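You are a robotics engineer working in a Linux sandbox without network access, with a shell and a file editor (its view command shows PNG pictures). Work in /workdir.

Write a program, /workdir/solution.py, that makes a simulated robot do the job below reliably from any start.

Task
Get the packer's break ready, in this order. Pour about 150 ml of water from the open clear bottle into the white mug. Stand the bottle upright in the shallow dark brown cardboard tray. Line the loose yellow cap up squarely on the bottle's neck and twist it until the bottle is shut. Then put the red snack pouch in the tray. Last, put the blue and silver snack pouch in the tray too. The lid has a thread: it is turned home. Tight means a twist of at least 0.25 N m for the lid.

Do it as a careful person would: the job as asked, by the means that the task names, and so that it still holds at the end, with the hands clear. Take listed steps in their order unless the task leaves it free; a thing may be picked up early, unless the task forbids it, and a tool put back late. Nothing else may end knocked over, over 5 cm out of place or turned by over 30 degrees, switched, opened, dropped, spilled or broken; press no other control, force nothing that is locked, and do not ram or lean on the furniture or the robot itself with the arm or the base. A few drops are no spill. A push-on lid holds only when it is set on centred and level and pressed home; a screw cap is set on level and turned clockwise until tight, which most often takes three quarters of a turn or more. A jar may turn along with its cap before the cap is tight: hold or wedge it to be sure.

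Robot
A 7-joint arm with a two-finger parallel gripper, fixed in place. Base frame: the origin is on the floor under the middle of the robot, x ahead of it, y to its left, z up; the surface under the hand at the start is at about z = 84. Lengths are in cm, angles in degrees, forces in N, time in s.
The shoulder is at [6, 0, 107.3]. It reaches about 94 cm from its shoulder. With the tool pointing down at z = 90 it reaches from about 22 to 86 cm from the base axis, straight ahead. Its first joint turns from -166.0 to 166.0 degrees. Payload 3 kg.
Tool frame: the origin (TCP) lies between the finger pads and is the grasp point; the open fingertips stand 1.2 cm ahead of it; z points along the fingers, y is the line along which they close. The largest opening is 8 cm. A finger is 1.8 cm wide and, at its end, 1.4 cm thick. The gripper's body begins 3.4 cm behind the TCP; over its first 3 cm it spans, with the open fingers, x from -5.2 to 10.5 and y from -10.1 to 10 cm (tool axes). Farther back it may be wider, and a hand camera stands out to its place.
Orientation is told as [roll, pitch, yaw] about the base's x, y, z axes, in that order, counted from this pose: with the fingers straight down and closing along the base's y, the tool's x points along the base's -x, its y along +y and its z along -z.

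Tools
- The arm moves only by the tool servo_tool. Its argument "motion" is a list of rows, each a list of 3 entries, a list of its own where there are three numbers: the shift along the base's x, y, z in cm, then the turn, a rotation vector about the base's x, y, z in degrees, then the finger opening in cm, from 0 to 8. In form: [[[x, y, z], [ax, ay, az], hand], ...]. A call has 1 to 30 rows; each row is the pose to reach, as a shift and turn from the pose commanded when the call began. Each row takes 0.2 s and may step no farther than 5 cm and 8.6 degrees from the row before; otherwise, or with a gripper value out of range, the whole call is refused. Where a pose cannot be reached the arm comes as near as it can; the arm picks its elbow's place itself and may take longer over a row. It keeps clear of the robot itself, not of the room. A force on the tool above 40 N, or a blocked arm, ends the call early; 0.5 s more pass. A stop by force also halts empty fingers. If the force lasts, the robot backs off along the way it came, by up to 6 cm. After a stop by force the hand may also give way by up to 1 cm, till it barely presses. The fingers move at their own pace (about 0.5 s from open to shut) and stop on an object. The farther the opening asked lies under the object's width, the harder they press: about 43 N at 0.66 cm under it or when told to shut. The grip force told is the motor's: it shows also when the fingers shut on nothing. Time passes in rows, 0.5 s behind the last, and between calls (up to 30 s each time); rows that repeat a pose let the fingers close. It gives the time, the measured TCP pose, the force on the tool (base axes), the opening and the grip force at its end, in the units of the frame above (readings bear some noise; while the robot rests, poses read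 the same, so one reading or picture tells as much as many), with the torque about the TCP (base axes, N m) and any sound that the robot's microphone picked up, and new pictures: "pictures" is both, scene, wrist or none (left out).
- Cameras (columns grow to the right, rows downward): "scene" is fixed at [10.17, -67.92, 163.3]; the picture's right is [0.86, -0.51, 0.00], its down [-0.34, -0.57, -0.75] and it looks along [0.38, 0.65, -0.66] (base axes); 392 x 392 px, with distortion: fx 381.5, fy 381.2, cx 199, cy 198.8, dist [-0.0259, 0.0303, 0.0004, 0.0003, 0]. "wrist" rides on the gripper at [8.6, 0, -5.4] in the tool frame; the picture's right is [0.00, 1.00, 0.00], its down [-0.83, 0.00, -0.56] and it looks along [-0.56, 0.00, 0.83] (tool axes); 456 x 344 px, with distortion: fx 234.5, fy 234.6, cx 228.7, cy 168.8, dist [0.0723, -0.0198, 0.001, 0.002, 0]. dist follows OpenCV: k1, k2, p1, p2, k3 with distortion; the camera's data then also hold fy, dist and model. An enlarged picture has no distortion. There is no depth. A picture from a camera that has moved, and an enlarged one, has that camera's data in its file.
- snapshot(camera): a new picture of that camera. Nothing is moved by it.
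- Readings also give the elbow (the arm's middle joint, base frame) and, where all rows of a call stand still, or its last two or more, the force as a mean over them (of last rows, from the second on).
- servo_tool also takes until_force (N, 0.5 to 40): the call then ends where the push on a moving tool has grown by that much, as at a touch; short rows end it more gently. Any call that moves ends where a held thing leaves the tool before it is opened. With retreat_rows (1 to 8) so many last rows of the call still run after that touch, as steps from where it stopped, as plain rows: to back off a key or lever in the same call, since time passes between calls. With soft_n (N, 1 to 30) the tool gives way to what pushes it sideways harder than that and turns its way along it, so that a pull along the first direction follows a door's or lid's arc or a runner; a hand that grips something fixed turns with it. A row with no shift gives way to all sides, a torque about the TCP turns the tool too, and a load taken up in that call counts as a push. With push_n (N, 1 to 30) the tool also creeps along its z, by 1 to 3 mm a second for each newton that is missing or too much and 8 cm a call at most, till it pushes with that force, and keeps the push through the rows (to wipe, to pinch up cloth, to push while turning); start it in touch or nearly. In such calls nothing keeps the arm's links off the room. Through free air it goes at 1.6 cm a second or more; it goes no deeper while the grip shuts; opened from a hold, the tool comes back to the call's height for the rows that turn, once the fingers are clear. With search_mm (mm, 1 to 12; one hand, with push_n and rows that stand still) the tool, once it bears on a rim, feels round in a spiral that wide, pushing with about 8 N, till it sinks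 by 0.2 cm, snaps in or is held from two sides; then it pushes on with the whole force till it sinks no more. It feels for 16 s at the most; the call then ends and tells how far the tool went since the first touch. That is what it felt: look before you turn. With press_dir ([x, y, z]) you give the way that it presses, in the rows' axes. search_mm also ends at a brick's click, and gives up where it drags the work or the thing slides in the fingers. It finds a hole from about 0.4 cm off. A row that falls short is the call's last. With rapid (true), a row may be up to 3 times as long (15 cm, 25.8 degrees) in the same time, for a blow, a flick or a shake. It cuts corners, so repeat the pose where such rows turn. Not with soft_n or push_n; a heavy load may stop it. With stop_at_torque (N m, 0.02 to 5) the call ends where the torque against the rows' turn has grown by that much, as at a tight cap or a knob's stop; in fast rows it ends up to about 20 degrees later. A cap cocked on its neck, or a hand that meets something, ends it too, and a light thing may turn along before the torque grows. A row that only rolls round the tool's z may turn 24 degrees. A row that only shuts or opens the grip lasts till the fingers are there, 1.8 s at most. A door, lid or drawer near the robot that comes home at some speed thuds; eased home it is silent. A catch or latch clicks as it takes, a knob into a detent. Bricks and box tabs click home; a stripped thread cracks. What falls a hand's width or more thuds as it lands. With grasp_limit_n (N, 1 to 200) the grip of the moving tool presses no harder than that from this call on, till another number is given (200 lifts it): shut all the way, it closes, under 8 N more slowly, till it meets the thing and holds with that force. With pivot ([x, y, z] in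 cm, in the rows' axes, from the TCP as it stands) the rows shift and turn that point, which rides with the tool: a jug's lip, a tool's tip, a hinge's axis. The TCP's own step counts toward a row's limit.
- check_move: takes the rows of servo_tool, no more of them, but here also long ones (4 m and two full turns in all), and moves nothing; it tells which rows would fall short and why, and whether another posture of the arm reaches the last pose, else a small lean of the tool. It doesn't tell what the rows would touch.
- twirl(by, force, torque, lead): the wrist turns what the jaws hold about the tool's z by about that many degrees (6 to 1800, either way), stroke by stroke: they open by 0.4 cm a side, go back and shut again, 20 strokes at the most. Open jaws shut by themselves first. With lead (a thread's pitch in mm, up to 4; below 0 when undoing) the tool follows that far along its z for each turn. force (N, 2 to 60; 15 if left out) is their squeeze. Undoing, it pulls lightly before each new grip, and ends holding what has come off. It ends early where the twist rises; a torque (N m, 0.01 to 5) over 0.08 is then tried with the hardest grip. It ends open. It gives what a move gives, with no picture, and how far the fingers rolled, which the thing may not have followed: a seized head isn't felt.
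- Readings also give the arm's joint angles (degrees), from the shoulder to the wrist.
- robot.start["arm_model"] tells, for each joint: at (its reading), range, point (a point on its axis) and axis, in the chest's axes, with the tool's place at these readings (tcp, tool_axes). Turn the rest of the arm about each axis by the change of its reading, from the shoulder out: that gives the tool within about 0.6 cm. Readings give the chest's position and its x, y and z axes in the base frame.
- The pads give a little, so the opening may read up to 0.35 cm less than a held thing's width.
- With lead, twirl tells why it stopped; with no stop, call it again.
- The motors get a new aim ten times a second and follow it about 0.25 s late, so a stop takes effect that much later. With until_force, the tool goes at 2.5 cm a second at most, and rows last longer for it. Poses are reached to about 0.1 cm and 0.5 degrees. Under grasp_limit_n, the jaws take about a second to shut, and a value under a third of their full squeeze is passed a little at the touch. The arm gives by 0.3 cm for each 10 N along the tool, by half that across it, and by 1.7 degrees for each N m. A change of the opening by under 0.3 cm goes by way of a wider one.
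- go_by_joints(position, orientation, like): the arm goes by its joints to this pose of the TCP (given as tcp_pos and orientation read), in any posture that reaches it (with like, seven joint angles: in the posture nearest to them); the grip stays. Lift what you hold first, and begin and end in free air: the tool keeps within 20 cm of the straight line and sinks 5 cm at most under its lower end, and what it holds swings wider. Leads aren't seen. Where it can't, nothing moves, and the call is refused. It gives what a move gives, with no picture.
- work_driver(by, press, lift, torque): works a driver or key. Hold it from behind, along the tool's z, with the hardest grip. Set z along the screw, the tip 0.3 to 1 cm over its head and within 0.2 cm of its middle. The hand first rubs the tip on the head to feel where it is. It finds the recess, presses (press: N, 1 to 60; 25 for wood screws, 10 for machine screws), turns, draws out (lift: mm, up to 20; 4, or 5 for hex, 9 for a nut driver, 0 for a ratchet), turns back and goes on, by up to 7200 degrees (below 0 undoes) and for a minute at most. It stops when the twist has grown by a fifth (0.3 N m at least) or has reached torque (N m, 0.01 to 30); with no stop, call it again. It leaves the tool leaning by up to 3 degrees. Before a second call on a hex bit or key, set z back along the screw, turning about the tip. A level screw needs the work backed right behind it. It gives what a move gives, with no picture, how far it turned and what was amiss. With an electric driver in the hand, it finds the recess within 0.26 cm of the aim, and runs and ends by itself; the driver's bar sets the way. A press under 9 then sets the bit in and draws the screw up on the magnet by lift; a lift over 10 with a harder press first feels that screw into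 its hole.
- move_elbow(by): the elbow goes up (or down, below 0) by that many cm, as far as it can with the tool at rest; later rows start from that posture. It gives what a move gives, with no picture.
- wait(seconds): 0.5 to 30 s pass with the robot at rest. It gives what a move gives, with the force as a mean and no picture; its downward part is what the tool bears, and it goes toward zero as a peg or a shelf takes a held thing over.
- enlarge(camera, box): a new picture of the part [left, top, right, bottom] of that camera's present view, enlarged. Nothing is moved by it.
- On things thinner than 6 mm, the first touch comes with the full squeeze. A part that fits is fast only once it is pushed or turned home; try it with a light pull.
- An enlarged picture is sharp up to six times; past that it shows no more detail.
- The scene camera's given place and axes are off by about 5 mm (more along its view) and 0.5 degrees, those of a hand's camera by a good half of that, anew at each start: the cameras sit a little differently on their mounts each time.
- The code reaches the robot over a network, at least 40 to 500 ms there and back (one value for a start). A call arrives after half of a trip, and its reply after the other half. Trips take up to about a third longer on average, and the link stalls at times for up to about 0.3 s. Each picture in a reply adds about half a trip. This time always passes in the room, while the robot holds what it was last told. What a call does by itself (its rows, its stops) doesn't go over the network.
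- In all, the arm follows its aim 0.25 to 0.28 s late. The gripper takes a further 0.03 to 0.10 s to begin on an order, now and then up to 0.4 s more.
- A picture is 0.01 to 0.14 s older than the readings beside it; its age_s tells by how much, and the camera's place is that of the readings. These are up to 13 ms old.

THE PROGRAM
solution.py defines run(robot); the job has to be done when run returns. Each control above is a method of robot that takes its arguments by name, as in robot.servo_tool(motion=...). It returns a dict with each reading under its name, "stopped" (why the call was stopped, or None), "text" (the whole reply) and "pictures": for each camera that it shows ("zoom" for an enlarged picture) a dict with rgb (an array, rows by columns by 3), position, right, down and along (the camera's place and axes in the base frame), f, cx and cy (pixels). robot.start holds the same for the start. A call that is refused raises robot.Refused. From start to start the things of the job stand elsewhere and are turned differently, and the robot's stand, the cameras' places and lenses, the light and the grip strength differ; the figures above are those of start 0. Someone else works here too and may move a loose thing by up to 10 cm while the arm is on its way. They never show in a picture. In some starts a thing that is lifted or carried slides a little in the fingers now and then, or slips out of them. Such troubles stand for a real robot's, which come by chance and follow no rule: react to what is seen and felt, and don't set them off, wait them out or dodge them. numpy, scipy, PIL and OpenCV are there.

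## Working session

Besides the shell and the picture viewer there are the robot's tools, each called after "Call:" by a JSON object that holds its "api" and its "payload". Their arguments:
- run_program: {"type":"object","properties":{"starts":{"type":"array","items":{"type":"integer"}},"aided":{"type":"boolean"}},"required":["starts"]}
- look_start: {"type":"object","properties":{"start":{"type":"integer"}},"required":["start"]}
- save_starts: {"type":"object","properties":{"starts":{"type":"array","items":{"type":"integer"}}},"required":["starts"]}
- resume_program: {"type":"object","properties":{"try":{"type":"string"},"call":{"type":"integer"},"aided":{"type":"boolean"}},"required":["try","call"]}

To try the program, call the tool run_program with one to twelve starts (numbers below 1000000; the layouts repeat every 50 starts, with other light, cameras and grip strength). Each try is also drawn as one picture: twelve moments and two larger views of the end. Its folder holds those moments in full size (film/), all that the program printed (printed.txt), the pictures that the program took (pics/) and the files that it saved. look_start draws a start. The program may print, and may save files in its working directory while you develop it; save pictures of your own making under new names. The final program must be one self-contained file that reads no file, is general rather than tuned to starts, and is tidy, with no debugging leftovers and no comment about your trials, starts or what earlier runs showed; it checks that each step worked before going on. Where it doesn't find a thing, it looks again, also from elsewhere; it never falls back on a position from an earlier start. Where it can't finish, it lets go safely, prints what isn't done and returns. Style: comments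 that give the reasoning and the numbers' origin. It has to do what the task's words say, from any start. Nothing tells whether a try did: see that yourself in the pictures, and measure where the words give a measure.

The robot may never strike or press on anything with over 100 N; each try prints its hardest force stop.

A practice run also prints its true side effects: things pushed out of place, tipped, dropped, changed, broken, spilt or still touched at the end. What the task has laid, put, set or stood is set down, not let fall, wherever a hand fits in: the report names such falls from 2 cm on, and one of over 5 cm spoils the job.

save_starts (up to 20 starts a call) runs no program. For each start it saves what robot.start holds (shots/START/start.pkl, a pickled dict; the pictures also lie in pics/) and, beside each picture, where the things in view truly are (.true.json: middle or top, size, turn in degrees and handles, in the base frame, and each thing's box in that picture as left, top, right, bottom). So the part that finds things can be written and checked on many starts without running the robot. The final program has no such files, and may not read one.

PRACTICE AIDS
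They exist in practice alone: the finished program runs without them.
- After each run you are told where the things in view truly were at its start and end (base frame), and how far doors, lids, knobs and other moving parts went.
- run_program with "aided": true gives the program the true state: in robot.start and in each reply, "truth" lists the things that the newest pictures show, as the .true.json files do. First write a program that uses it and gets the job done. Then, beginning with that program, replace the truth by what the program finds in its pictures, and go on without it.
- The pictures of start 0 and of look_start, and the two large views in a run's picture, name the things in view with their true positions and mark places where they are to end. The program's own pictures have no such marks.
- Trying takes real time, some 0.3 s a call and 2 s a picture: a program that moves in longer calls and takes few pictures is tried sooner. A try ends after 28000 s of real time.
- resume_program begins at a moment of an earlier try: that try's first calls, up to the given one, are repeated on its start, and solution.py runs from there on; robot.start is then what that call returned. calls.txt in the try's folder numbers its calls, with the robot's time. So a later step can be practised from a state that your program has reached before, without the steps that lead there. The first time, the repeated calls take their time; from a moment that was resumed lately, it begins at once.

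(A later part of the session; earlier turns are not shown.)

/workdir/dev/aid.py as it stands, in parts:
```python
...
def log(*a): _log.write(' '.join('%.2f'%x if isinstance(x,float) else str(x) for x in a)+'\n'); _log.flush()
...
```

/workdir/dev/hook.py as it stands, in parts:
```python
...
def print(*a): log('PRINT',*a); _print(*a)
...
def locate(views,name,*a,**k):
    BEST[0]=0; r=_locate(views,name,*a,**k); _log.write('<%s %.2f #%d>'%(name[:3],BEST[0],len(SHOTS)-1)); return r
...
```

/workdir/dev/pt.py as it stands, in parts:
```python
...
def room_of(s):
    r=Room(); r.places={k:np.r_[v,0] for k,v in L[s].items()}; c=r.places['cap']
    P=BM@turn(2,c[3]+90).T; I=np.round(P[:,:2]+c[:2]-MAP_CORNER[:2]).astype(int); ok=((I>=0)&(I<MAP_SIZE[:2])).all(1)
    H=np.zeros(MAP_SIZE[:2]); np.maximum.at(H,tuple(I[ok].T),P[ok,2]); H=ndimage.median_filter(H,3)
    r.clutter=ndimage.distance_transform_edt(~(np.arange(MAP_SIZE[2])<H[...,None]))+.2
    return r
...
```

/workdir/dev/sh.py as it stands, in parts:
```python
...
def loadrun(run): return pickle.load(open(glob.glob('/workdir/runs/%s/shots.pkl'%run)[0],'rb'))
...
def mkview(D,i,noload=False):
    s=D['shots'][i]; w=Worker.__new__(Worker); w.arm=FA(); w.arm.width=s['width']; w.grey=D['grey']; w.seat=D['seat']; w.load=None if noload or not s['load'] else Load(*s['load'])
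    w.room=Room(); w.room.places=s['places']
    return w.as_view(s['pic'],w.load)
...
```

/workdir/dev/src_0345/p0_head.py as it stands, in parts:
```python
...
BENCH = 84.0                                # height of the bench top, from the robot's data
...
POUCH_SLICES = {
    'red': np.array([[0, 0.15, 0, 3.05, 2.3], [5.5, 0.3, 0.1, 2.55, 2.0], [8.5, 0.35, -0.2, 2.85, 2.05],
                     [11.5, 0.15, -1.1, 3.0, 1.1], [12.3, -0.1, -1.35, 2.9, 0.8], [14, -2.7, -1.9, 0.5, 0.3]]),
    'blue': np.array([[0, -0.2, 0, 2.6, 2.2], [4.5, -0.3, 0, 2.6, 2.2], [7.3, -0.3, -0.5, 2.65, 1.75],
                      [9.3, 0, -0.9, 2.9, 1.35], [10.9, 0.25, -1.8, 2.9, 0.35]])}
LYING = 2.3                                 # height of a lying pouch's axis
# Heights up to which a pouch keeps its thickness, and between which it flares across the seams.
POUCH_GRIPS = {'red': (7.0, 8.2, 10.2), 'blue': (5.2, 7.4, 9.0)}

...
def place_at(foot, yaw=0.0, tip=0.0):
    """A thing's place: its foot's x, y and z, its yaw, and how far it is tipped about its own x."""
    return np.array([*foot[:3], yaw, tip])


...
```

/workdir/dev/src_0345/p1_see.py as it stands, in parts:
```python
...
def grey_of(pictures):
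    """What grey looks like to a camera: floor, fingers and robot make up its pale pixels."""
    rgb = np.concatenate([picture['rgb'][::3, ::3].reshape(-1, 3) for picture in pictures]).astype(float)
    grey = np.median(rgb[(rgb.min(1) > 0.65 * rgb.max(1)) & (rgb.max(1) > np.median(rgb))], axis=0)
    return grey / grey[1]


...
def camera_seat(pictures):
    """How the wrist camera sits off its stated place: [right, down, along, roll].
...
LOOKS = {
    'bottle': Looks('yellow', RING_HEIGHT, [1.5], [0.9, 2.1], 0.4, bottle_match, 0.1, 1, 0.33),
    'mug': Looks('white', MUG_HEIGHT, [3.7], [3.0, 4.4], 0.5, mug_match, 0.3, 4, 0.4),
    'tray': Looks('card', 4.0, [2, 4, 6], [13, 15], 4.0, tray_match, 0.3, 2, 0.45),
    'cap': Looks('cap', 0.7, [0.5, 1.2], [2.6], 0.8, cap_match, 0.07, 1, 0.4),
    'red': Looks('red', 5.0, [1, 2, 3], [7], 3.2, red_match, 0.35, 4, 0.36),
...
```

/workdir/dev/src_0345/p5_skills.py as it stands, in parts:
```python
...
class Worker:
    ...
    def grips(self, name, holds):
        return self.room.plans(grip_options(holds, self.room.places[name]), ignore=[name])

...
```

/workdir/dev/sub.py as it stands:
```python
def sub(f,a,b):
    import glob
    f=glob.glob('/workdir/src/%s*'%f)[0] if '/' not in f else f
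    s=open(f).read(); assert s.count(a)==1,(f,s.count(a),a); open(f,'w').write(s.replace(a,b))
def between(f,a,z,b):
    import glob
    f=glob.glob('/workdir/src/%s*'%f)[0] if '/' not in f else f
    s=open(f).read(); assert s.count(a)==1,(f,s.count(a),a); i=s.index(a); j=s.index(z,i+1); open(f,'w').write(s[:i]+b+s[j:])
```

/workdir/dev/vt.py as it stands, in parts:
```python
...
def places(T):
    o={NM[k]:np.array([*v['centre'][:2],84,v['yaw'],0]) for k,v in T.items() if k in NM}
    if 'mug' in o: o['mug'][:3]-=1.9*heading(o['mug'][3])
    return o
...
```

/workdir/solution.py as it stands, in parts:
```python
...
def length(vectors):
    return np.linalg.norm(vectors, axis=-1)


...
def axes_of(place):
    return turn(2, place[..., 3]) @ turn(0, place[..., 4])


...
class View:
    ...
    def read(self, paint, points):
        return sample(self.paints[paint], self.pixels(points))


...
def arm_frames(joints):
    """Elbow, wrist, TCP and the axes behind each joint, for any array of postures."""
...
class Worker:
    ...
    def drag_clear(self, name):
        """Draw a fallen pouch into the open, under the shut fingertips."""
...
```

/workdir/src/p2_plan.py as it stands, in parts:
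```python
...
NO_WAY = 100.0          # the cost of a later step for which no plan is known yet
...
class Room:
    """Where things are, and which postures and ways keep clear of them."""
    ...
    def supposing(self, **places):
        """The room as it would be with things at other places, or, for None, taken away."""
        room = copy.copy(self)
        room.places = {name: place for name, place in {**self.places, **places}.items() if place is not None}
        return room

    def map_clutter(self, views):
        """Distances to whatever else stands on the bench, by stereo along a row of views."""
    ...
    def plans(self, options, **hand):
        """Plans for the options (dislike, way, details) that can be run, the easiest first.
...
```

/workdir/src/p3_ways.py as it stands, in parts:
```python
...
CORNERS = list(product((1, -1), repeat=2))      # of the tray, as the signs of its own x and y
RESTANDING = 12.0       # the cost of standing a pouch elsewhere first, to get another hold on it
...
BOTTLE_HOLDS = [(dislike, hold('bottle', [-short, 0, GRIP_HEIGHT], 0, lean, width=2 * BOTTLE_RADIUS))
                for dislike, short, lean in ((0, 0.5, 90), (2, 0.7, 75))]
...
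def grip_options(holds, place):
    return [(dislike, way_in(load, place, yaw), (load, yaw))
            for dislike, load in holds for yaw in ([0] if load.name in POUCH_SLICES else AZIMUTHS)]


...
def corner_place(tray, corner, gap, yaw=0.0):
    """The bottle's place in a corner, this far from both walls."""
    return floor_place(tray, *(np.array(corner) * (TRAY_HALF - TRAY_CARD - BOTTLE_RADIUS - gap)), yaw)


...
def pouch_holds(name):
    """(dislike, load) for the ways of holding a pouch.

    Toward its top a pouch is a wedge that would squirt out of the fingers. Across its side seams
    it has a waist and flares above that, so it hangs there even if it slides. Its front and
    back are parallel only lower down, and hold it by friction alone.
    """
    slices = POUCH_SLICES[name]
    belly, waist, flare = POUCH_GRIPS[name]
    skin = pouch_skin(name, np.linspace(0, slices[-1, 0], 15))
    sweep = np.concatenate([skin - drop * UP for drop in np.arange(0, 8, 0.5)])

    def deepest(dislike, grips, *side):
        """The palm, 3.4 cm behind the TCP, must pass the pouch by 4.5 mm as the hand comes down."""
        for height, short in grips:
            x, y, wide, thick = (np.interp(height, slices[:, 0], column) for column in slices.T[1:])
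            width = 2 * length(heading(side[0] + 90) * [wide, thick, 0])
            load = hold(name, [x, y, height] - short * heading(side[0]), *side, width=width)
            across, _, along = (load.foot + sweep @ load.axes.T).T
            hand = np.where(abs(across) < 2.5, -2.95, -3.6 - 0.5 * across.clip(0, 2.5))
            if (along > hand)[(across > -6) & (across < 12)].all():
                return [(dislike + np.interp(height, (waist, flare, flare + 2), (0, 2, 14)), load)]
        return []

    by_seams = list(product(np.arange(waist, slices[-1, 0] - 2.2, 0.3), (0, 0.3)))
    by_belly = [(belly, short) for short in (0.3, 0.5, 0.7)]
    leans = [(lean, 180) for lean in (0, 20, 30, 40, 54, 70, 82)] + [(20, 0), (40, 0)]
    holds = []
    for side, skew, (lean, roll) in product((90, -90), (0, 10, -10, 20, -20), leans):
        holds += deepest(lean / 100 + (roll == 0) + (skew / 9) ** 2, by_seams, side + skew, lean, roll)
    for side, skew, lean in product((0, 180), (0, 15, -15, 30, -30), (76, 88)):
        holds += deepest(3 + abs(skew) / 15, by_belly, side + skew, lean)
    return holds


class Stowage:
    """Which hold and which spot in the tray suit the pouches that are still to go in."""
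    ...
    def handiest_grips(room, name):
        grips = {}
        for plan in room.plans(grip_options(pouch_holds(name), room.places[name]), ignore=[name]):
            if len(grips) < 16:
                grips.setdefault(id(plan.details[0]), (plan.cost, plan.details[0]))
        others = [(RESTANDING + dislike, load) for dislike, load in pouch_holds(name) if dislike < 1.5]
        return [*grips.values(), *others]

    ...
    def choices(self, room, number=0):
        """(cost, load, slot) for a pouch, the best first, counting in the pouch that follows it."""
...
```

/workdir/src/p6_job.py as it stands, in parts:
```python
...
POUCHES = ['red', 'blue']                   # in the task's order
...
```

```bash
cd /workdir; pkill -f mock.py; sleep 1; pkill -f mock.py; cat /sys/fs/cgroup/memory.max /sys/fs/cgroup/memory.events /sys/fs/cgroup/memory.peak 2>&1; free -m; nproc; dmesg 2>&1 | tail -3; awk '/screw_cap/{f=1} f' runs/037_start426/log.txt | grep -v "None q\|POSTURE\|inspect(tray\|inspect(bottle\|let_go\|make_room\|still_there" | cut -c1-150
```

```text
cat: /sys/fs/cgroup/memory.max: No such file or directory
cat: /sys/fs/cgroup/memory.events: No such file or directory
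cat: /sys/fs/cgroup/memory.peak: No such file or directory
               total        used        free      shared  buff/cache   available
Mem:            3984         354        3026          13         839        3630
Swap:              0           0           0
2
bash: line 286: dmesg: command not found
  464 screw_cap() -> None  cpu3
<red 0.62 #45>  469  inspect(red) -> False [ 52.96  66.78  84.   241.05   0.  ] ERR -0.04 -0.02 6 cpu4
~~  505   go([61]) -> Plan(20.5 (red:-70/54,0) q[ 74  39  -6  66 -52  71 -85])  
PRINT Trouble: the red is not in the fingers
<red 0.83 #55>  545   inspect(red) -> False [ 56.32  70.59  86.3  169.2  -90.  ] ERR 1.22 7.39 -3 tilt93 cpu6
  545  inspect(red) -> True [ 56.32  70.59  86.3  169.2  -90.  ] ERR 1.22 7.39 -3 tilt93 cpu10
~  580   go([60]) -> Plan(19.9 (red:-80/54,0) q[ 36  21  16 108  15  17 -46])  
PRINT Trouble: the red has slid in the fingers
<red 0.78 #63>  636  inspect(red) -> True [ 58.3   69.54  86.3  171.96 -90.  ] ERR 0.80 6.94 -3 tilt100 cpu5
~  645   go([1331]) -> Plan(2.3 [-12.42  -6.46  -0.  ] q[ 98  48 -51  95 -68  17 -61])  
<red 0.79 #67>  684    inspect(red) -> False [ 57.18  67.94  86.3  167.84 -90.  ] ERR 1.38 7.24 -3 tilt93 cpu3
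  684   inspect(red) -> True [ 57.18  67.94  86.3  167.84 -90.  ] ERR 1.38 7.24 -3 tilt93 cpu7
  684  drag_clear(red) -> None  cpu9
~  719   go([65]) -> Plan(21.3 (red:-80/54,0) q[ 31  19  20 111  15  16 -46])  
PRINT Trouble: the red has slid in the fingers
<red 0.66 #75>  772  inspect(red) -> True [ 58.83  66.62  86.3  -15.76  90.  ] ERR 0.93 6.52 172 tilt97 
~  779   go([1568]) -> Plan(1.8 [-12.88  -5.48  -0.  ] q[ 68  33 -16  96 -65  26 -83])  
<red 0.78 #79>  817    inspect(red) -> False [ 60.2   66.02  86.3  163.91 -90.  ] ERR 2.00 7.22 -2 tilt100 cpu4
  817   inspect(red) -> True [ 60.2   66.02  86.3  163.91 -90.  ] ERR 2.00 7.22 -2 tilt100 cpu6
  817  drag_clear(red) -> None  cpu8
  817   go([0]) -> None  
~  851   go([20]) -> Plan(25.0 (red:110/40,0) q[  26   25   12   97 -124  -16  -98])  
PRINT Trouble: the red has slid in the fingers
<red 0.59 #89>  901   inspect(red) -> False [ 63.29  64.51  86.3  -37.61  90.  ] ERR 3.89 6.51 168 tilt95 cpu3
  901  inspect(red) -> True [ 63.29  64.51  86.3  -37.61  90.  ] ERR 3.89 6.51 168 tilt95 cpu7
~  909   go([740]) -> Plan(3.1 [-7.97  5.48 -0.  ] q[ 70  51 -21  65 -19  57 -98])  
<red 0.77 #93>  944    inspect(red) -> False [ 62.13  65.12  86.3  151.8  -90.  ] ERR 3.63 6.52 0 tilt100 cpu4
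  944   inspect(red) -> True [ 62.13  65.12  86.3  151.8  -90.  ] ERR 3.63 6.52 0 tilt100 cpu7
  944  drag_clear(red) -> None  cpu9
  944   go([0]) -> None  
~  978   go([40]) -> Plan(31.5 (red:110/40,0) q[  41   19   -2  108  -98   -6 -111])  
   STOP 1002.60 [56.74 56.58 93.17] stopped in row 5: the held thing left the tool; the commanded pose is now the measured one
PRINT Trouble: the red is not in the fingers
<red 0.82 #103> 1036   inspect(red) -> False [ 62.92  65.9   86.3  136.59 -90.  ] ERR 4.92 5.50 -2 tilt94 cpu4
 1036  inspect(red) -> True [ 62.92  65.9   86.3  136.59 -90.  ] ERR 4.92 5.50 -2 tilt94 cpu10
~ 1046   go([1639]) -> Plan(1.6 [-7.3   3.82 -0.  ] q[ 70  54 -21  59 -18  60 -98])  
<red 0.75 #107> 1078    inspect(red) -> False [ 64.09  64.16  86.3  136.66 -90.  ] ERR 5.29 5.36 0 tilt100 cpu5
 1078   inspect(red) -> True [ 64.09  64.16  86.3  136.66 -90.  ] ERR 5.29 5.36 0 tilt100 cpu8
 1078  drag_clear(red) -> None  cpu11
~ 1114   go([65]) -> Plan(20.8 (red:-80/54,0) q[ 85  23 -37 110   4  16   0])  
PRINT Trouble: the red has slid in the fingers
<red 0.59 #117> 1184   inspect(red) -> False [ 66.34  61.63  86.3  121.19 -90.  ] ERR 7.04 3.73 0 tilt95 cpu4
 1184  inspect(red) -> True [ 66.34  61.63  86.3  121.19 -90.  ] ERR 7.04 3.73 0 tilt95 cpu8
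~ 1193   go([1000]) -> Plan(0.8 [-10.05   7.26  -0.  ] q[  69   50  -22   67  -19   55 -100])  
<red 0.78 #121> 1229    inspect(red) -> False [ 65.11  61.62  86.3  119.14 -90.  ] ERR 6.71 3.62 0 tilt100 cpu4
 1229   inspect(red) -> True [ 65.11  61.62  86.3  119.14 -90.  ] ERR 6.71 3.62 0 tilt100 cpu6
 1229  drag_clear(red) -> None  cpu9
~ 1265   go([85]) -> Plan(21.7 (red:-80/54,0) q[ 60  20  -8 104 -39  31  50])  
   STOP 1290.80 [56.61 57.08 92.53] stopped in row 5: the held thing left the tool; the commanded pose is now the measured one
PRINT Trouble: the red is not in the fingers
<red 0.76 #131> 1320   inspect(red) -> False [ 64.04  62.02  86.3  124.36 -90.  ] ERR 6.34 4.22 -1 tilt100 
 1320  inspect(red) -> True [ 64.04  62.02  86.3  124.36 -90.  ] ERR 6.34 4.22 -1 tilt100 cpu6
~ 1328   go([1743]) -> Plan(0.3 [-7.86  7.05 -0.  ] q[ 51  36   8  89 -71  47 -76])  
<red 0.68 #135> 1360    inspect(red) -> False [ 61.58  62.16  86.3  115.18 -90.  ] ERR 6.58 3.26 -2 tilt93 
 1360   inspect(red) -> True [ 61.58  62.16  86.3  115.18 -90.  ] ERR 6.58 3.26 -2 tilt93 cpu5
 1360  drag_clear(red) -> None  cpu7
~ 1396   go([80]) -> Plan(21.5 (red:-80/54,0) q[ 65  19  -8 104 -41  36  58])  
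PRINT Trouble: the red has slid in the fingers
PRINT Not done: putting the red pouch in the tray, putting the blue pouch in the tray
```

```bash
cd /workdir; awk '/screw_cap/{f=1} f' runs/037_start423/log.txt | grep -v "None q\|inspect(tray\|inspect(bottle\|let_go\|make_room\|still_there\|POSTURE.*None\|stow(red" | cut -c1-150
```

```text
  479 screw_cap() -> None  cpu3
<red 0.50 #45>  486  inspect(red) -> False [ 40.04  61.94  84.   293.03   0.  ] ERR -0.06 0.04 5 cpu4
  515   go([40]) -> Plan(15.6 (red:-80/54,0) q[ 54   2  11 122 -76  27 -86])  
   STOP 542.30 [ 39.26  61.31 105.84] stopped in row 9: the held thing left the tool; the commanded pose is now the measured one
PRINT Trouble: the red is not in the fingers
<red 0.71 #55>  580   inspect(red) -> True [ 40.53  62.02  86.3  103.7   90.  ] ERR -6.37 -1.88 -178 tilt93 cpu5
  580  inspect(red) -> True [ 40.53  62.02  86.3  103.7   90.  ] ERR -6.37 -1.88 -178 tilt93 cpu10
~  589   go([1012]) -> Plan(4.7 [-10.51  -9.25  -0.  ] q[ 33  29  39 108 -89  52 -67])  
<red 0.65 #57>  620   inspect(red) -> True [ 30.69  51.83  86.3  103.72  90.  ] ERR -6.01 -2.17 178 tilt94 cpu4
  620  drag_clear(red) -> None  cpu6
~  654   go([136]) -> Plan(16.3 [-5.11 12.29 -0.  ] q[  61    6  -18  115  -57   23 -105])  
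~~  699   go([10]) -> Plan(24.0 (red:90/70,0) q[  37   32   22   79    2   86 -137])  
  723   lift() -> None w4.58 sq27 foot[29.86 51.55 98.65] red[36.4, 54.3, 98.6] y-72 t93 
~HALFHALF~~  735   go([39]) -> Plan(18.3 (red:90/70,[ 59.4   52.85  84.4  193.89   0.  ],0) q[-6 39 54 93 52 44 75])  
  742   set_down(10) -> 84.53 w4.47 sq24 foot[59.45 52.89 84.53] red[58.9, 53.0, 91.5] y50 t3 
<red 0.49 #67>  753   inspect(red) -> True [58.56 52.83 84.4  28.07  0.  ] ERR -0.04 0.13 -11 
  762  put_in_tray(red+blue) -> None  cpu16
<blu 0.91 #71>  769  inspect(blue) -> False [ 55.59  15.79  84.   202.34   0.  ] ERR -0.21 -0.21 -6 cpu4
~  798   go([245]) -> Plan(11.4 (blue:-100/40,0) q[ -5   6  43 110 -39  88 -53])  
  813   lift() -> None w3.97 sq27 foot[55.7  15.67 96.11] blue[55.6, 14.5, 102.0] y-119 t7 
~   POSTURE 816.10 [ 47.  30. -21.  80.  53.  72.  83.] [ 19.  37.  13.  71.  -2. 112.   9.] the held thing left the tool; the commanded pose is now t
PRINT Trouble: the blue is not in the fingers
<red 0.51 #79>  840  inspect(red) -> False [58.49 53.03 84.4  39.99  0.  ] ERR -0.11 0.33 0 cpu4
<blu 0.44 #83>  860  inspect(blue) -> True [ 56.4   29.76  84.   300.06   0.  ] ERR 1.20 -3.04 121 tilt90 cpu9
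~~  898   go([102]) -> Plan(8.7 (blue:-90/30,0) q[ -66   61  111  135  -78   62 -131])  
<blu 0.75 #88>  922    inspect(blue) -> False [ 54.91  26.84  86.3  177.7   90.  ] ERR -0.29 -5.96 -1 tilt90 cpu5
  922   inspect(blue) -> True [ 54.91  26.84  86.3  177.7   90.  ] ERR -0.29 -5.96 -1 tilt90 cpu11
  922   go([0]) -> None  
<blu 0.75 #90>  931   inspect(blue) -> False [ 54.73  26.95  86.3  176.4   90.  ] ERR -0.47 -5.85 -2 tilt90 cpu5
PRINT Trouble: no clear way to the blue
<red 0.60 #96>  962  inspect(red) -> False [58.48 52.79 84.4  43.26  0.  ] ERR -0.12 0.09 3 cpu4
<blu 0.72 #98>  972  inspect(blue) -> False [ 54.89  27.01  86.3  177.51  90.  ] ERR -0.31 -5.79 -1 tilt90 cpu5
~~  982   go([494]) -> Plan(4.3 [ 0.26 -7.   -0.  ] q[ 44  18   2 110 -36  67 -55])  
<blu 0.70 #100> 1006   inspect(blue) -> True [ 57.7   20.25  86.3  184.56  90.  ] ERR 0.60 -6.25 0 tilt90 cpu5
 1006  drag_clear(blue) -> None  cpu5
~~ 1034   go([180]) -> Plan(29.0 (blue:-100/40,0) q[ 62  29 -18  89 -33  93 -39])  
PRINT Trouble: the hand met something short of the blue
<red 0.59 #108> 1070  inspect(red) -> False [58.66 52.75 84.4  40.85  0.  ] ERR 0.06 0.05 0 cpu5
<blu 0.73 #110> 1081  inspect(blue) -> False [ 57.55  20.92  86.3  184.62  90.  ] ERR 0.45 -5.58 0 tilt90 cpu9
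 1081   go([0]) -> None  
 1081  drag_clear(blue) -> None  
~ 1116   go([20]) -> Plan(30.5 (blue:-100/40,0) q[ 62  30 -18  88 -33  93 -39])  
PRINT Trouble: the hand met something short of the blue
<red 0.62 #118> 1154  inspect(red) -> False [58.53 52.73 84.4  37.16  0.  ] ERR -0.07 0.03 -2 cpu5
<blu 0.73 #120> 1165  inspect(blue) -> False [ 57.57  20.9   86.3  184.4   90.  ] ERR 0.47 -5.60 0 tilt90 cpu9
 1165   go([0]) -> None  
 1165  drag_clear(blue) -> None  
~ 1200   go([30]) -> Plan(30.8 (blue:-100/40,0) q[ 62  30 -18  88 -33  93 -39])  
   STOP 1216.10 [57.16 28.28 98.42] stopped in row 9: the held thing left the tool; the commanded pose is now the measured one
PRINT Trouble: the blue is not in the fingers
<red 0.62 #128> 1245  inspect(red) -> False [58.54 52.77 84.4  36.83  0.  ] ERR -0.06 0.07 -3 cpu4
<blu 0.67 #132> 1268   inspect(blue) -> False [ 56.23  24.74  84.   124.34   0.  ] ERR -0.07 0.04 -5 cpu6
 1268  inspect(blue) -> True [ 56.23  24.74  84.   124.34   0.  ] ERR -0.07 0.04 -5 cpu12
~ 1298   go([220]) -> Plan(12.0 (blue:-90/20,0) q[18 21 12 83 -6 96 -4])  
   STOP 1313.00 [ 56.9   25.07 103.85] stopped in row 9: the held thing left the tool; the commanded pose is now the measured one
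PRINT Trouble: the blue is not in the fingers
<red 0.49 #140> 1336  inspect(red) -> False [58.64 53.01 84.4  37.33  0.  ] ERR 0.04 0.31 -2 cpu3
<blu 0.82 #142> 1346  inspect(blue) -> True [ 55.57  27.39  84.   133.33   0.  ] ERR 0.17 -0.01 3 cpu4
~~ 1374   go([195]) -> Plan(9.2 (blue:-90/30,0) q[ 36  35  -6  61  -3 113 -14])  
 1389   lift() -> None w5.98 sq27 foot[55.61 27.3  95.97] blue[55.6, 27.3, 101.5] y130 t0 
~ 1394   go([155]) -> Plan(6.7 (blue:-90/30,[62.05 47.89 84.4  13.7   0.  ],0) q[ 59  31 -34  80  49  71  91])  
 1401   set_down(10) -> 84.39 w5.98 sq27 foot[62.02 47.85 84.39] blue[62.0, 47.9, 89.9] y13 t1 
<blu 0.56 #147> 1410   inspect(blue) -> False [62.01 47.9  84.4   9.66  0.  ] ERR 0.01 -0.00 -3 cpu4
 1419  put_in_tray(blue) -> None  cpu7
 1419 stow(blue) -> None  cpu28
PRINT The break is ready.
```

```bash
cd /workdir/dev; cat > t44.py <<'E'
from sh import *
import resource,time,tracemalloc
D=loadrun('037_start418'); D['shots']=D['shots'][:46]
tracemalloc.start()
def m(t):
    c,p=tracemalloc.get_traced_memory(); print(t,'now %d peak %d rss %d MB  %.0fs'%(c/1e6,p/1e6,resource.getrusage(0).ru_maxrss/1e3,time.process_time())); tracemalloc.reset_peak()
m('load'); pics=[s['pic'] for s in D['shots'][:15]]; camera_seat(pics); grey_of(pics); m('seat')
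V=[mkview(D,k) for k in range(15)]; m('views'); r=Room()
for n in LOOKS: r.places[n]=locate(V,n,place_at([31,0,BENCH]),100); m(n)
r.map_clutter(V); m('map')
S=Stowage(r,POUCHES); m('stow'); S.choices(r); m('ch'); S=Stowage(r,['blue']); m('stow1')
def hd(h): z=h.axes[2]; return '%d/%d'%(round(np.degrees(np.arctan2(-h.axes[1,0],h.axes[1,1]))),round(np.degrees(np.arccos(-z[2]))))
for name in POUCH_SLICES: print(name,' '.join('%s:%.1f,%.1f'%(hd(l),-(l.foot@l.axes)[2],d) for d,l in pouch_holds(name) if hd(l).split('/')[0] in('80','-80','100','-100')))
E
python3 t44.py; python3 sh.py 037_start426 3 - 46 47 55 56 57 63
```

```text
load now 0 peak 0 rss 127 MB  1s
seat now 0 peak 59 rss 178 MB  1s
views now 124 peak 157 rss 277 MB  2s
bottle now 150 peak 254 rss 386 MB  3s
mug now 150 peak 259 rss 395 MB  5s
tray now 150 peak 282 rss 420 MB  7s
cap now 150 peak 255 rss 420 MB  9s
red now 150 peak 264 rss 420 MB  19s
blue now 150 peak 260 rss 420 MB  30s
map now 150 peak 333 rss 487 MB  36s
stow now 150 peak 187 rss 487 MB  47s
ch now 150 peak 153 rss 487 MB  49s
stow1 now 150 peak 240 rss 487 MB  64s
red -80/0:11.2,9.2 -80/20:11.2,9.4 -80/30:10.9,7.7 -80/40:10.9,7.8 -80/54:9.7,3.3 -80/70:8.2,1.9 -80/82:8.2,2.1 100/20:11.2,10.4 100/40:10.9,8.8 -100/0:11.2,9.2 -100/20:11.5,11.2 -100/30:11.5,11.3 -100/40:11.5,11.4 -100/54:11.2,9.8 -100/70:9.1,2.8 -100/82:8.2,2.1 80/20:11.5,12.2 80/40:11.5,12.4 100/0:11.2,9.2 100/20:10.9,7.6 100/30:8.5,1.8 100/40:8.2,1.6 100/54:8.2,1.8 100/70:8.2,1.9 100/82:8.2,2.1 -80/20:10.9,8.6 -80/40:8.5,2.9 80/0:11.2,9.2 80/20:9.7,2.9 80/30:8.5,1.8 80/40:8.2,1.6 80/54:8.2,1.8 80/70:8.2,1.9 80/82:8.2,2.1 -100/20:9.7,3.9 -100/40:8.2,2.6
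blue -80/0:8.0,2.0 -80/20:8.3,2.6 -80/30:8.6,3.0 -80/40:8.3,2.8 -80/54:8.0,2.5 -80/70:7.4,1.9 -80/82:7.4,2.1 100/20:8.3,3.6 100/40:8.3,3.8 -100/0:8.0,2.0 -100/20:8.3,2.6 -100/30:8.3,2.7 -100/40:8.3,2.8 -100/54:8.0,2.5 -100/70:7.4,1.9 -100/82:7.4,2.1 80/20:8.3,3.6 80/40:8.3,3.8 100/0:8.0,2.0 100/20:7.4,1.4 100/30:7.4,1.5 100/40:7.4,1.6 100/54:7.4,1.8 100/70:7.4,1.9 100/82:7.4,2.1 -80/20:7.4,2.4 -80/40:7.4,2.6 80/0:8.0,2.0 80/20:7.7,1.8 80/30:7.4,1.5 80/40:7.4,1.6 80/54:7.4,1.8 80/70:7.4,1.9 80/82:7.4,2.1 -100/20:7.7,2.8 -100/40:7.4,2.6
```

View /workdir/dev/t.png

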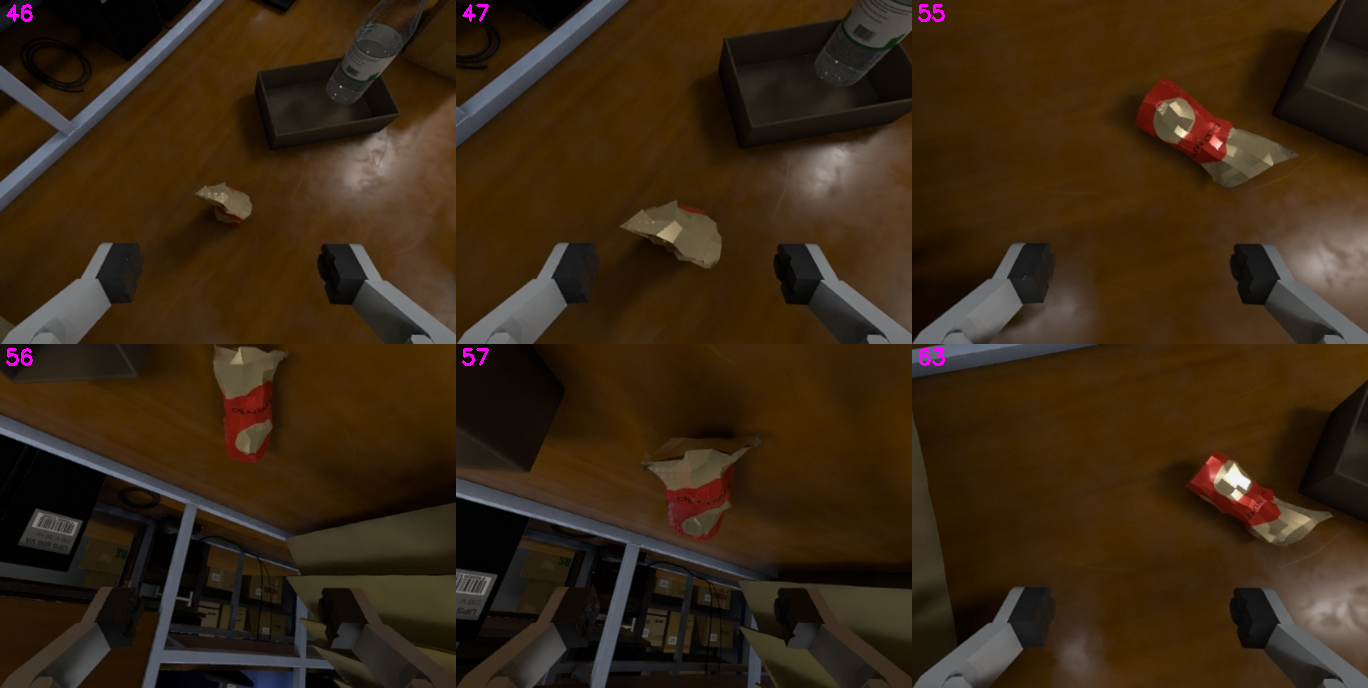

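```bash
cd /workdir/dev; cat > t45.py <<'E'
from sh import *
import re
for f in sorted(glob.glob('/workdir/runs/03[3-7]_*/log.txt')):
    L=open(f).read().split('\n')
    for i,l in enumerate(L):
        if 'drag_clear(' not in l: continue
        n=re.search(r'drag_clear\((\w+)',l).group(1)
        for j in range(i,max(i-14,0),-1):
            m=re.search(r'Plan\((\S+) \[(.*?)\] q\[(.*?)\]',L[j])
            if m: break
        else: continue
        q=np.array(m.group(3).split(),float); s=np.array(m.group(2).split(),float); a=arm_frames(q)[3][6]
        def pl(rng):
            for k in rng:
                m=re.search(r'inspect\(%s\) -> \w+ \[(.*?)\]'%n,L[k])
                if m: return np.array(m.group(1).split(),float)
        p0,p1=pl(range(j,0,-1)),pl(range(i,0,-1))
        if p0 is None: continue
        ax=axes_of(p0)[:,2]; az=lambda v:np.degrees(np.arctan2(v[1],v[0])); w=lambda x:round((x+180)%360-180)
        print(f[14:26],n,'tip',p0[4],'lean',round(np.degrees(np.arccos(-a[2,2]))),'hand-axis',w(az(a[:,2])-az(ax)),'drag-axis',w(az(s)-az(ax)),'drag-hand',w(az(s)-az(a[:,2])),'got %.1f of %.0f'%((p1-p0)[:3]@s/length(s),length(s)))
E
python3 t45.py; grep -A14 " 64[4-5]\.[0-9] s" ../runs/037_start426/calls.txt | head -20; cat e_res.py aid.py
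```

```text
034_start204 red tip 60.0 lean 34 hand-axis -108 drag-axis 81 drag-hand -172 got 1.0 of 7
034_start204 red tip 90.0 lean 51 hand-axis -173 drag-axis -176 drag-hand -3 got -0.0 of 4
035_start204 red tip 60.0 lean 35 hand-axis -108 drag-axis 80 drag-hand -172 got -0.9 of 7
035_start204 red tip 90.0 lean 51 hand-axis 170 drag-axis 100 drag-hand -69 got 4.1 of 7
036_start135 red tip 90.0 lean 50 hand-axis 28 drag-axis 161 drag-hand 133 got 6.0 of 8
036_start135 red tip -90.0 lean 50 hand-axis 41 drag-axis -137 drag-hand -178 got 14.8 of 14
037_start423 red tip 90.0 lean 50 hand-axis 1 drag-axis -152 drag-hand -153 got 14.1 of 14
037_start423 blue tip 90.0 lean 34 hand-axis -147 drag-axis -175 drag-hand -28 got 6.9 of 7
037_start426 red tip -90.0 lean 66 hand-axis 113 drag-axis -54 drag-hand -168 got 1.7 of 14
037_start426 red tip 90.0 lean 51 hand-axis 120 drag-axis -51 drag-hand -171 got -1.0 of 14
037_start426 red tip 90.0 lean 34 hand-axis 112 drag-axis -87 drag-hand 161 got 1.3 of 10
037_start426 red tip -90.0 lean 34 hand-axis 118 drag-axis -74 drag-hand 167 got -1.8 of 8
037_start426 red tip -90.0 lean 34 hand-axis 134 drag-axis -67 drag-hand 159 got 1.0 of 12
037_start426 red tip -90.0 lean 50 hand-axis 147 drag-axis -76 drag-hand 137 got 1.9 of 11
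282 644.3 s go_by_joints
283 645.4 s servo_tool
284 646.6 s servo_tool
285 653.2 s servo_tool
286 655.6 s servo_tool
287 657.0 s servo_tool
288 658.3 s servo_tool
289 664.9 s servo_tool
290 666.8 s servo_tool
291 668.8 s servo_tool
292 670.2 s servo_tool
293 672.7 s go_by_joints
294 673.7 s servo_tool
295 673.9 s snapshot
296 675.6 s servo_tool
297 675.7 s snapshot
def restore(robot,run,i=-1):
    D=pickle.load(open('/workdir/runs/%s/shots.pkl'%run,'rb')); job=Job(robot); r=job.room; JOB.append(job)
    job.grey,job.seat=D['grey'],D['seat']; r.places={k:v.copy() for k,v in D['shots'][i]['places'].items()}
    r.clutter=ndimage.distance_transform_edt(~(np.arange(70)<D['H'][...,None]))+.2; r.mapped=True
    job.sightings={k:[] for k in LOOKS}; job.free_spots=[[*D['shots'][15]['places'][k][:2],84] for k in('bottle','cap')]
    for k,v in D['shots'][i]['T'].items(): TR.setdefault(k,v)
    return job
import pickle,time
np.set_printoptions(precision=2,suppress=True,linewidth=200)
_log=open('log.txt','w')
def log(*a): _log.write(' '.join('%.2f'%x if isinstance(x,float) else str(x) for x in a)+'\n'); _log.flush()
NM={'water bottle':'bottle','mug':'mug','card tray':'tray','lid':'cap'}
TR={}; OTHER={}
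def truth(rep):
    for x in rep.get('truth') or []:
        n=('red' if max(x['size'])>13 else 'blue') if x['name']=='snack pouch' else NM.get(x['name'])
        if n: TR[n]=x
        elif 'now' in x:
            if abs(OTHER.setdefault(x['name'],x['now'])-x['now'])>.15: log('   NUDGED',rep['clock'],x['name'],x['now']); OTHER[x['name']]=x['now']
def tplace(n):
    v=TR[n]; p=np.array([*v['centre'][:2],84,v['yaw'],0])
    if n=='mug': p[:3]-=1.9*heading(p[3])
    return p
_note=Arm.note
def note(s,r): truth(r); s.reply=r; return _note(s,r)
Arm.note=note
```

```bash
cd /workdir/dev; cat > x.py <<'E'
from sub import *
sub('p0',"""# Heights up to which a pouch keeps its thickness, and between which it flares across the seams.
POUCH_GRIPS = {'red': (7.0, 8.2, 10.2), 'blue': (5.2, 7.4, 9.0)}""","""# Heights up to which a pouch keeps its thickness, and from which it flares across the seams.
POUCH_GRIPS = {'red': (7.0, 8.2), 'blue': (5.2, 7.4)}""")
sub('p3',"belly, waist, flare = POUCH","belly, waist = POUCH")
sub('p3',"np.interp(height, (waist, flare, flare + 2), (0, 2, 14))","4 * max(height - waist, 0)")
sub('p3',"(0, 10, -10, 20, -20), leans","(0, 10, -10), leans")
sub('p3',"(skew / 9) ** 2","abs(skew) / 2.5")
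sub('p3',"deepest(3 + abs(skew) / 15,","deepest(abs(skew) / 15,")
sub('p3',"""    it has a waist and flares above that, so it hangs there even if it slides. Its front and
    back are parallel only lower down, and hold it by friction alone.
""","""    it has a waist and flares above that, so it hangs there even if it slides; but the higher or
    the more askew that grip, the sooner it twists out. Front and back are parallel only lower down.
""")
sub('p3',"""        others = [(RESTANDING + dislike, load) for dislike, load in pouch_holds(name) if dislike < 1.5]
        return [*grips.values(), *others]""","""        first = RESTANDING + min([NO_WAY / 10] + [cost for cost, _ in grips.values()])
        return [*grips.values(), *((first + dislike, load) for dislike, load in pouch_holds(name) if dislike < 1)]""")
E
python3 x.py; cat > pt3.py <<'E'
import os
os.environ['OMP_NUM_THREADS']=os.environ['OPENBLAS_NUM_THREADS']='1'
exec(open('pt.py').read().split("if __name__")[0])
def hh(l): return hd(l)+'h%.1f'%-(l.foot@l.axes)[2]
for s in map(int,sys.argv[1:]):
    r=room_of(s); P=r.places; BH=BOTTLE_HOLDS[0][1]; r=r.supposing(bottle=None,cap=None)
    S=Stowage(r,['red','blue']); res=[]
    for c in CORNERS:
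        r2=r.supposing(bottle=corner_place(P['tray'],c,0)); C=S.choices(r2)
        if C:
            B=S.choices(r2.supposing(red=C[0][2]),1); t=''
            for n,X in(('red',C),('blue',B)):
                t+=' %s%s'%(hh(X[0][1]),'' if r2.plans(grip_options([(0,X[0][1])],P[n]),ignore=[n]) else ' RESTAND') if X else ' NO'
            res.append((C[0][0],t))
    print('%2d'%s,'r%.0f t%.0f'%(length(P['red'][:2]-[6,0]),length(P['tray'][:2]-[6,0])),' | '.join('%.0f:%s'%x for x in sorted(res)[:2]),flush=True)
E
(timeout 560 python3 pt3.py $(seq 0 2 38) > m1.txt 2>&1 & timeout 560 python3 pt3.py $(seq 1 2 39) > m2.txt 2>&1; wait); sort -n m1.txt m2.txt
```

```text
 0 r65 t82 11: 90/54h8.2 90/0h8.0 | 12: 90/54h8.2 90/30h7.4
 1 r58 t88 11: 90/54h8.2 -90/54h7.7 RESTAND | 11: 90/54h8.2 -90/54h7.7 RESTAND
 2 r77 t79 9: 90/54h8.2 90/30h7.4 | 10: 90/54h8.2 90/30h7.4
 3 r57 t76 10: 90/54h8.2 -90/54h7.7 | 10: 90/54h8.2 -90/54h7.7
 4 r73 t74 11: 90/54h8.2 -90/54h7.7 | 11: 90/54h8.2 90/0h8.0
 5 r84 t64 9: 90/54h8.2 90/40h7.4 | 9: 90/54h8.2 90/30h7.4
 6 r75 t81 12: -90/70h8.2 -90/54h7.7 | 13: -90/70h8.2 -90/54h7.7
 7 r83 t89 27: -90/70h8.2 90/40h7.4 RESTAND | 28: -90/70h8.2 90/40h7.4 RESTAND
 8 r70 t84 14: 90/54h8.2 -90/54h7.7 | 14: 90/54h8.2 -90/54h7.7
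 9 r66 t89 18: -90/54h10.6 -90/54h7.7 | 18: -90/54h10.6 -90/54h7.7
10 r77 t75 19: -90/54h10.6 RESTAND -90/54h7.7 | 19: -90/54h10.6 RESTAND -90/54h7.7
11 r69 t82 17: -80/70h8.2 90/40h7.4 | 17: -80/70h8.2 -90/54h7.7
12 r72 t71 9: 90/54h8.2 -90/54h7.7 | 9: 90/40h8.2 -90/54h7.7
13 r58 t70 19: 90/54h8.2 -100/40h7.4 | 19: 90/54h8.2 -100/40h7.4
14 r71 t83 10: 90/54h8.2 -90/54h7.7 | 10: 90/40h8.2 -90/54h7.7
15 r91 t86 17: 80/70h8.2 -90/54h7.7 | 17: 80/70h8.2 -90/54h7.7
16 r60 t83 10: 90/40h8.2 90/40h7.4 | 10: 90/40h8.2 90/40h7.4
17 r60 t74 10: 90/40h8.2 90/40h7.4 | 11: 90/40h8.2 -90/20h8.3
18 r72 t78 11: 90/54h8.2 -90/54h7.7 | 12: 90/54h8.2 -90/54h7.7
19 r90 t83 23: -15/76h7.0 -90/54h7.7 | 24: -15/76h7.0 90/0h8.0
20 r66 t86 21: 90/30h8.5 100/20h8.3 | 21: 90/30h8.5 -80/20h8.3
21 r66 t87 24: 90/54h8.2 90/40h7.4 RESTAND | 26: 90/54h8.2 90/40h7.4 RESTAND
22 r54 t73 12: 90/40h8.2 -90/54h7.7 | 12: 90/54h8.2 RESTAND -90/54h7.7
23 r71 t76 15: -90/70h8.2 -90/54h7.7 | 17: -90/70h8.2 -90/54h7.7
24 r68 t82 13: -90/70h8.2 -90/40h7.4 | 14: -90/70h8.2 -90/40h7.4
25 r62 t75 14: 90/30h8.5 -90/54h7.7 | 15: 90/30h8.5 -90/54h7.7
26 r82 t80 18: -30/76h7.0 90/30h7.4 | 21: -30/76h7.0 90/40h7.4
27 r76 t84 13: -90/70h8.2 -90/54h7.7 | 14: -90/70h8.2 -90/54h7.7
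28 r59 t82 11: 90/40h8.2 90/30h7.4 | 11: 90/40h8.2 90/30h7.4
29 r79 t68 13: -90/70h8.2 RESTAND 90/20h7.4 | 13: -90/70h8.2 RESTAND 90/20h7.4
30 r63 t63 12: 90/30h8.5 -90/30h8.3 | 12: 90/30h8.5 -90/30h8.3
31 r74 t61 10: 90/40h8.2 RESTAND 90/40h7.4 | 10: 90/40h8.2 RESTAND 90/40h7.4
32 r55 t83 11: 90/40h8.2 90/40h7.4 | 11: 90/40h8.2 90/40h7.4
33 r87 t84 10: 90/54h8.2 -90/30h8.3 | 11: 90/40h8.2 -90/30h8.3
34 r55 t71 9: 90/54h8.2 -90/54h7.7 | 9: 90/54h8.2 90/40h7.4
35 r81 t82 13: -90/70h8.2 90/0h8.0 | 15: -90/70h8.2 90/20h7.4
36 r83 t79 22: 90/54h8.2 RESTAND -90/54h7.7 | 22: 90/54h8.2 RESTAND -90/54h7.7
37 r74 t82 10: 90/40h8.2 90/40h7.4 | 10: 90/40h8.2 90/40h7.4
38 r74 t83 13: 90/30h8.5 -90/54h7.7 | 14: 90/30h8.5 -90/54h7.7
39 r87 t77 16: 90/70h8.2 90/40h7.4 | 16: 80/54h8.2 90/40h7.4
```

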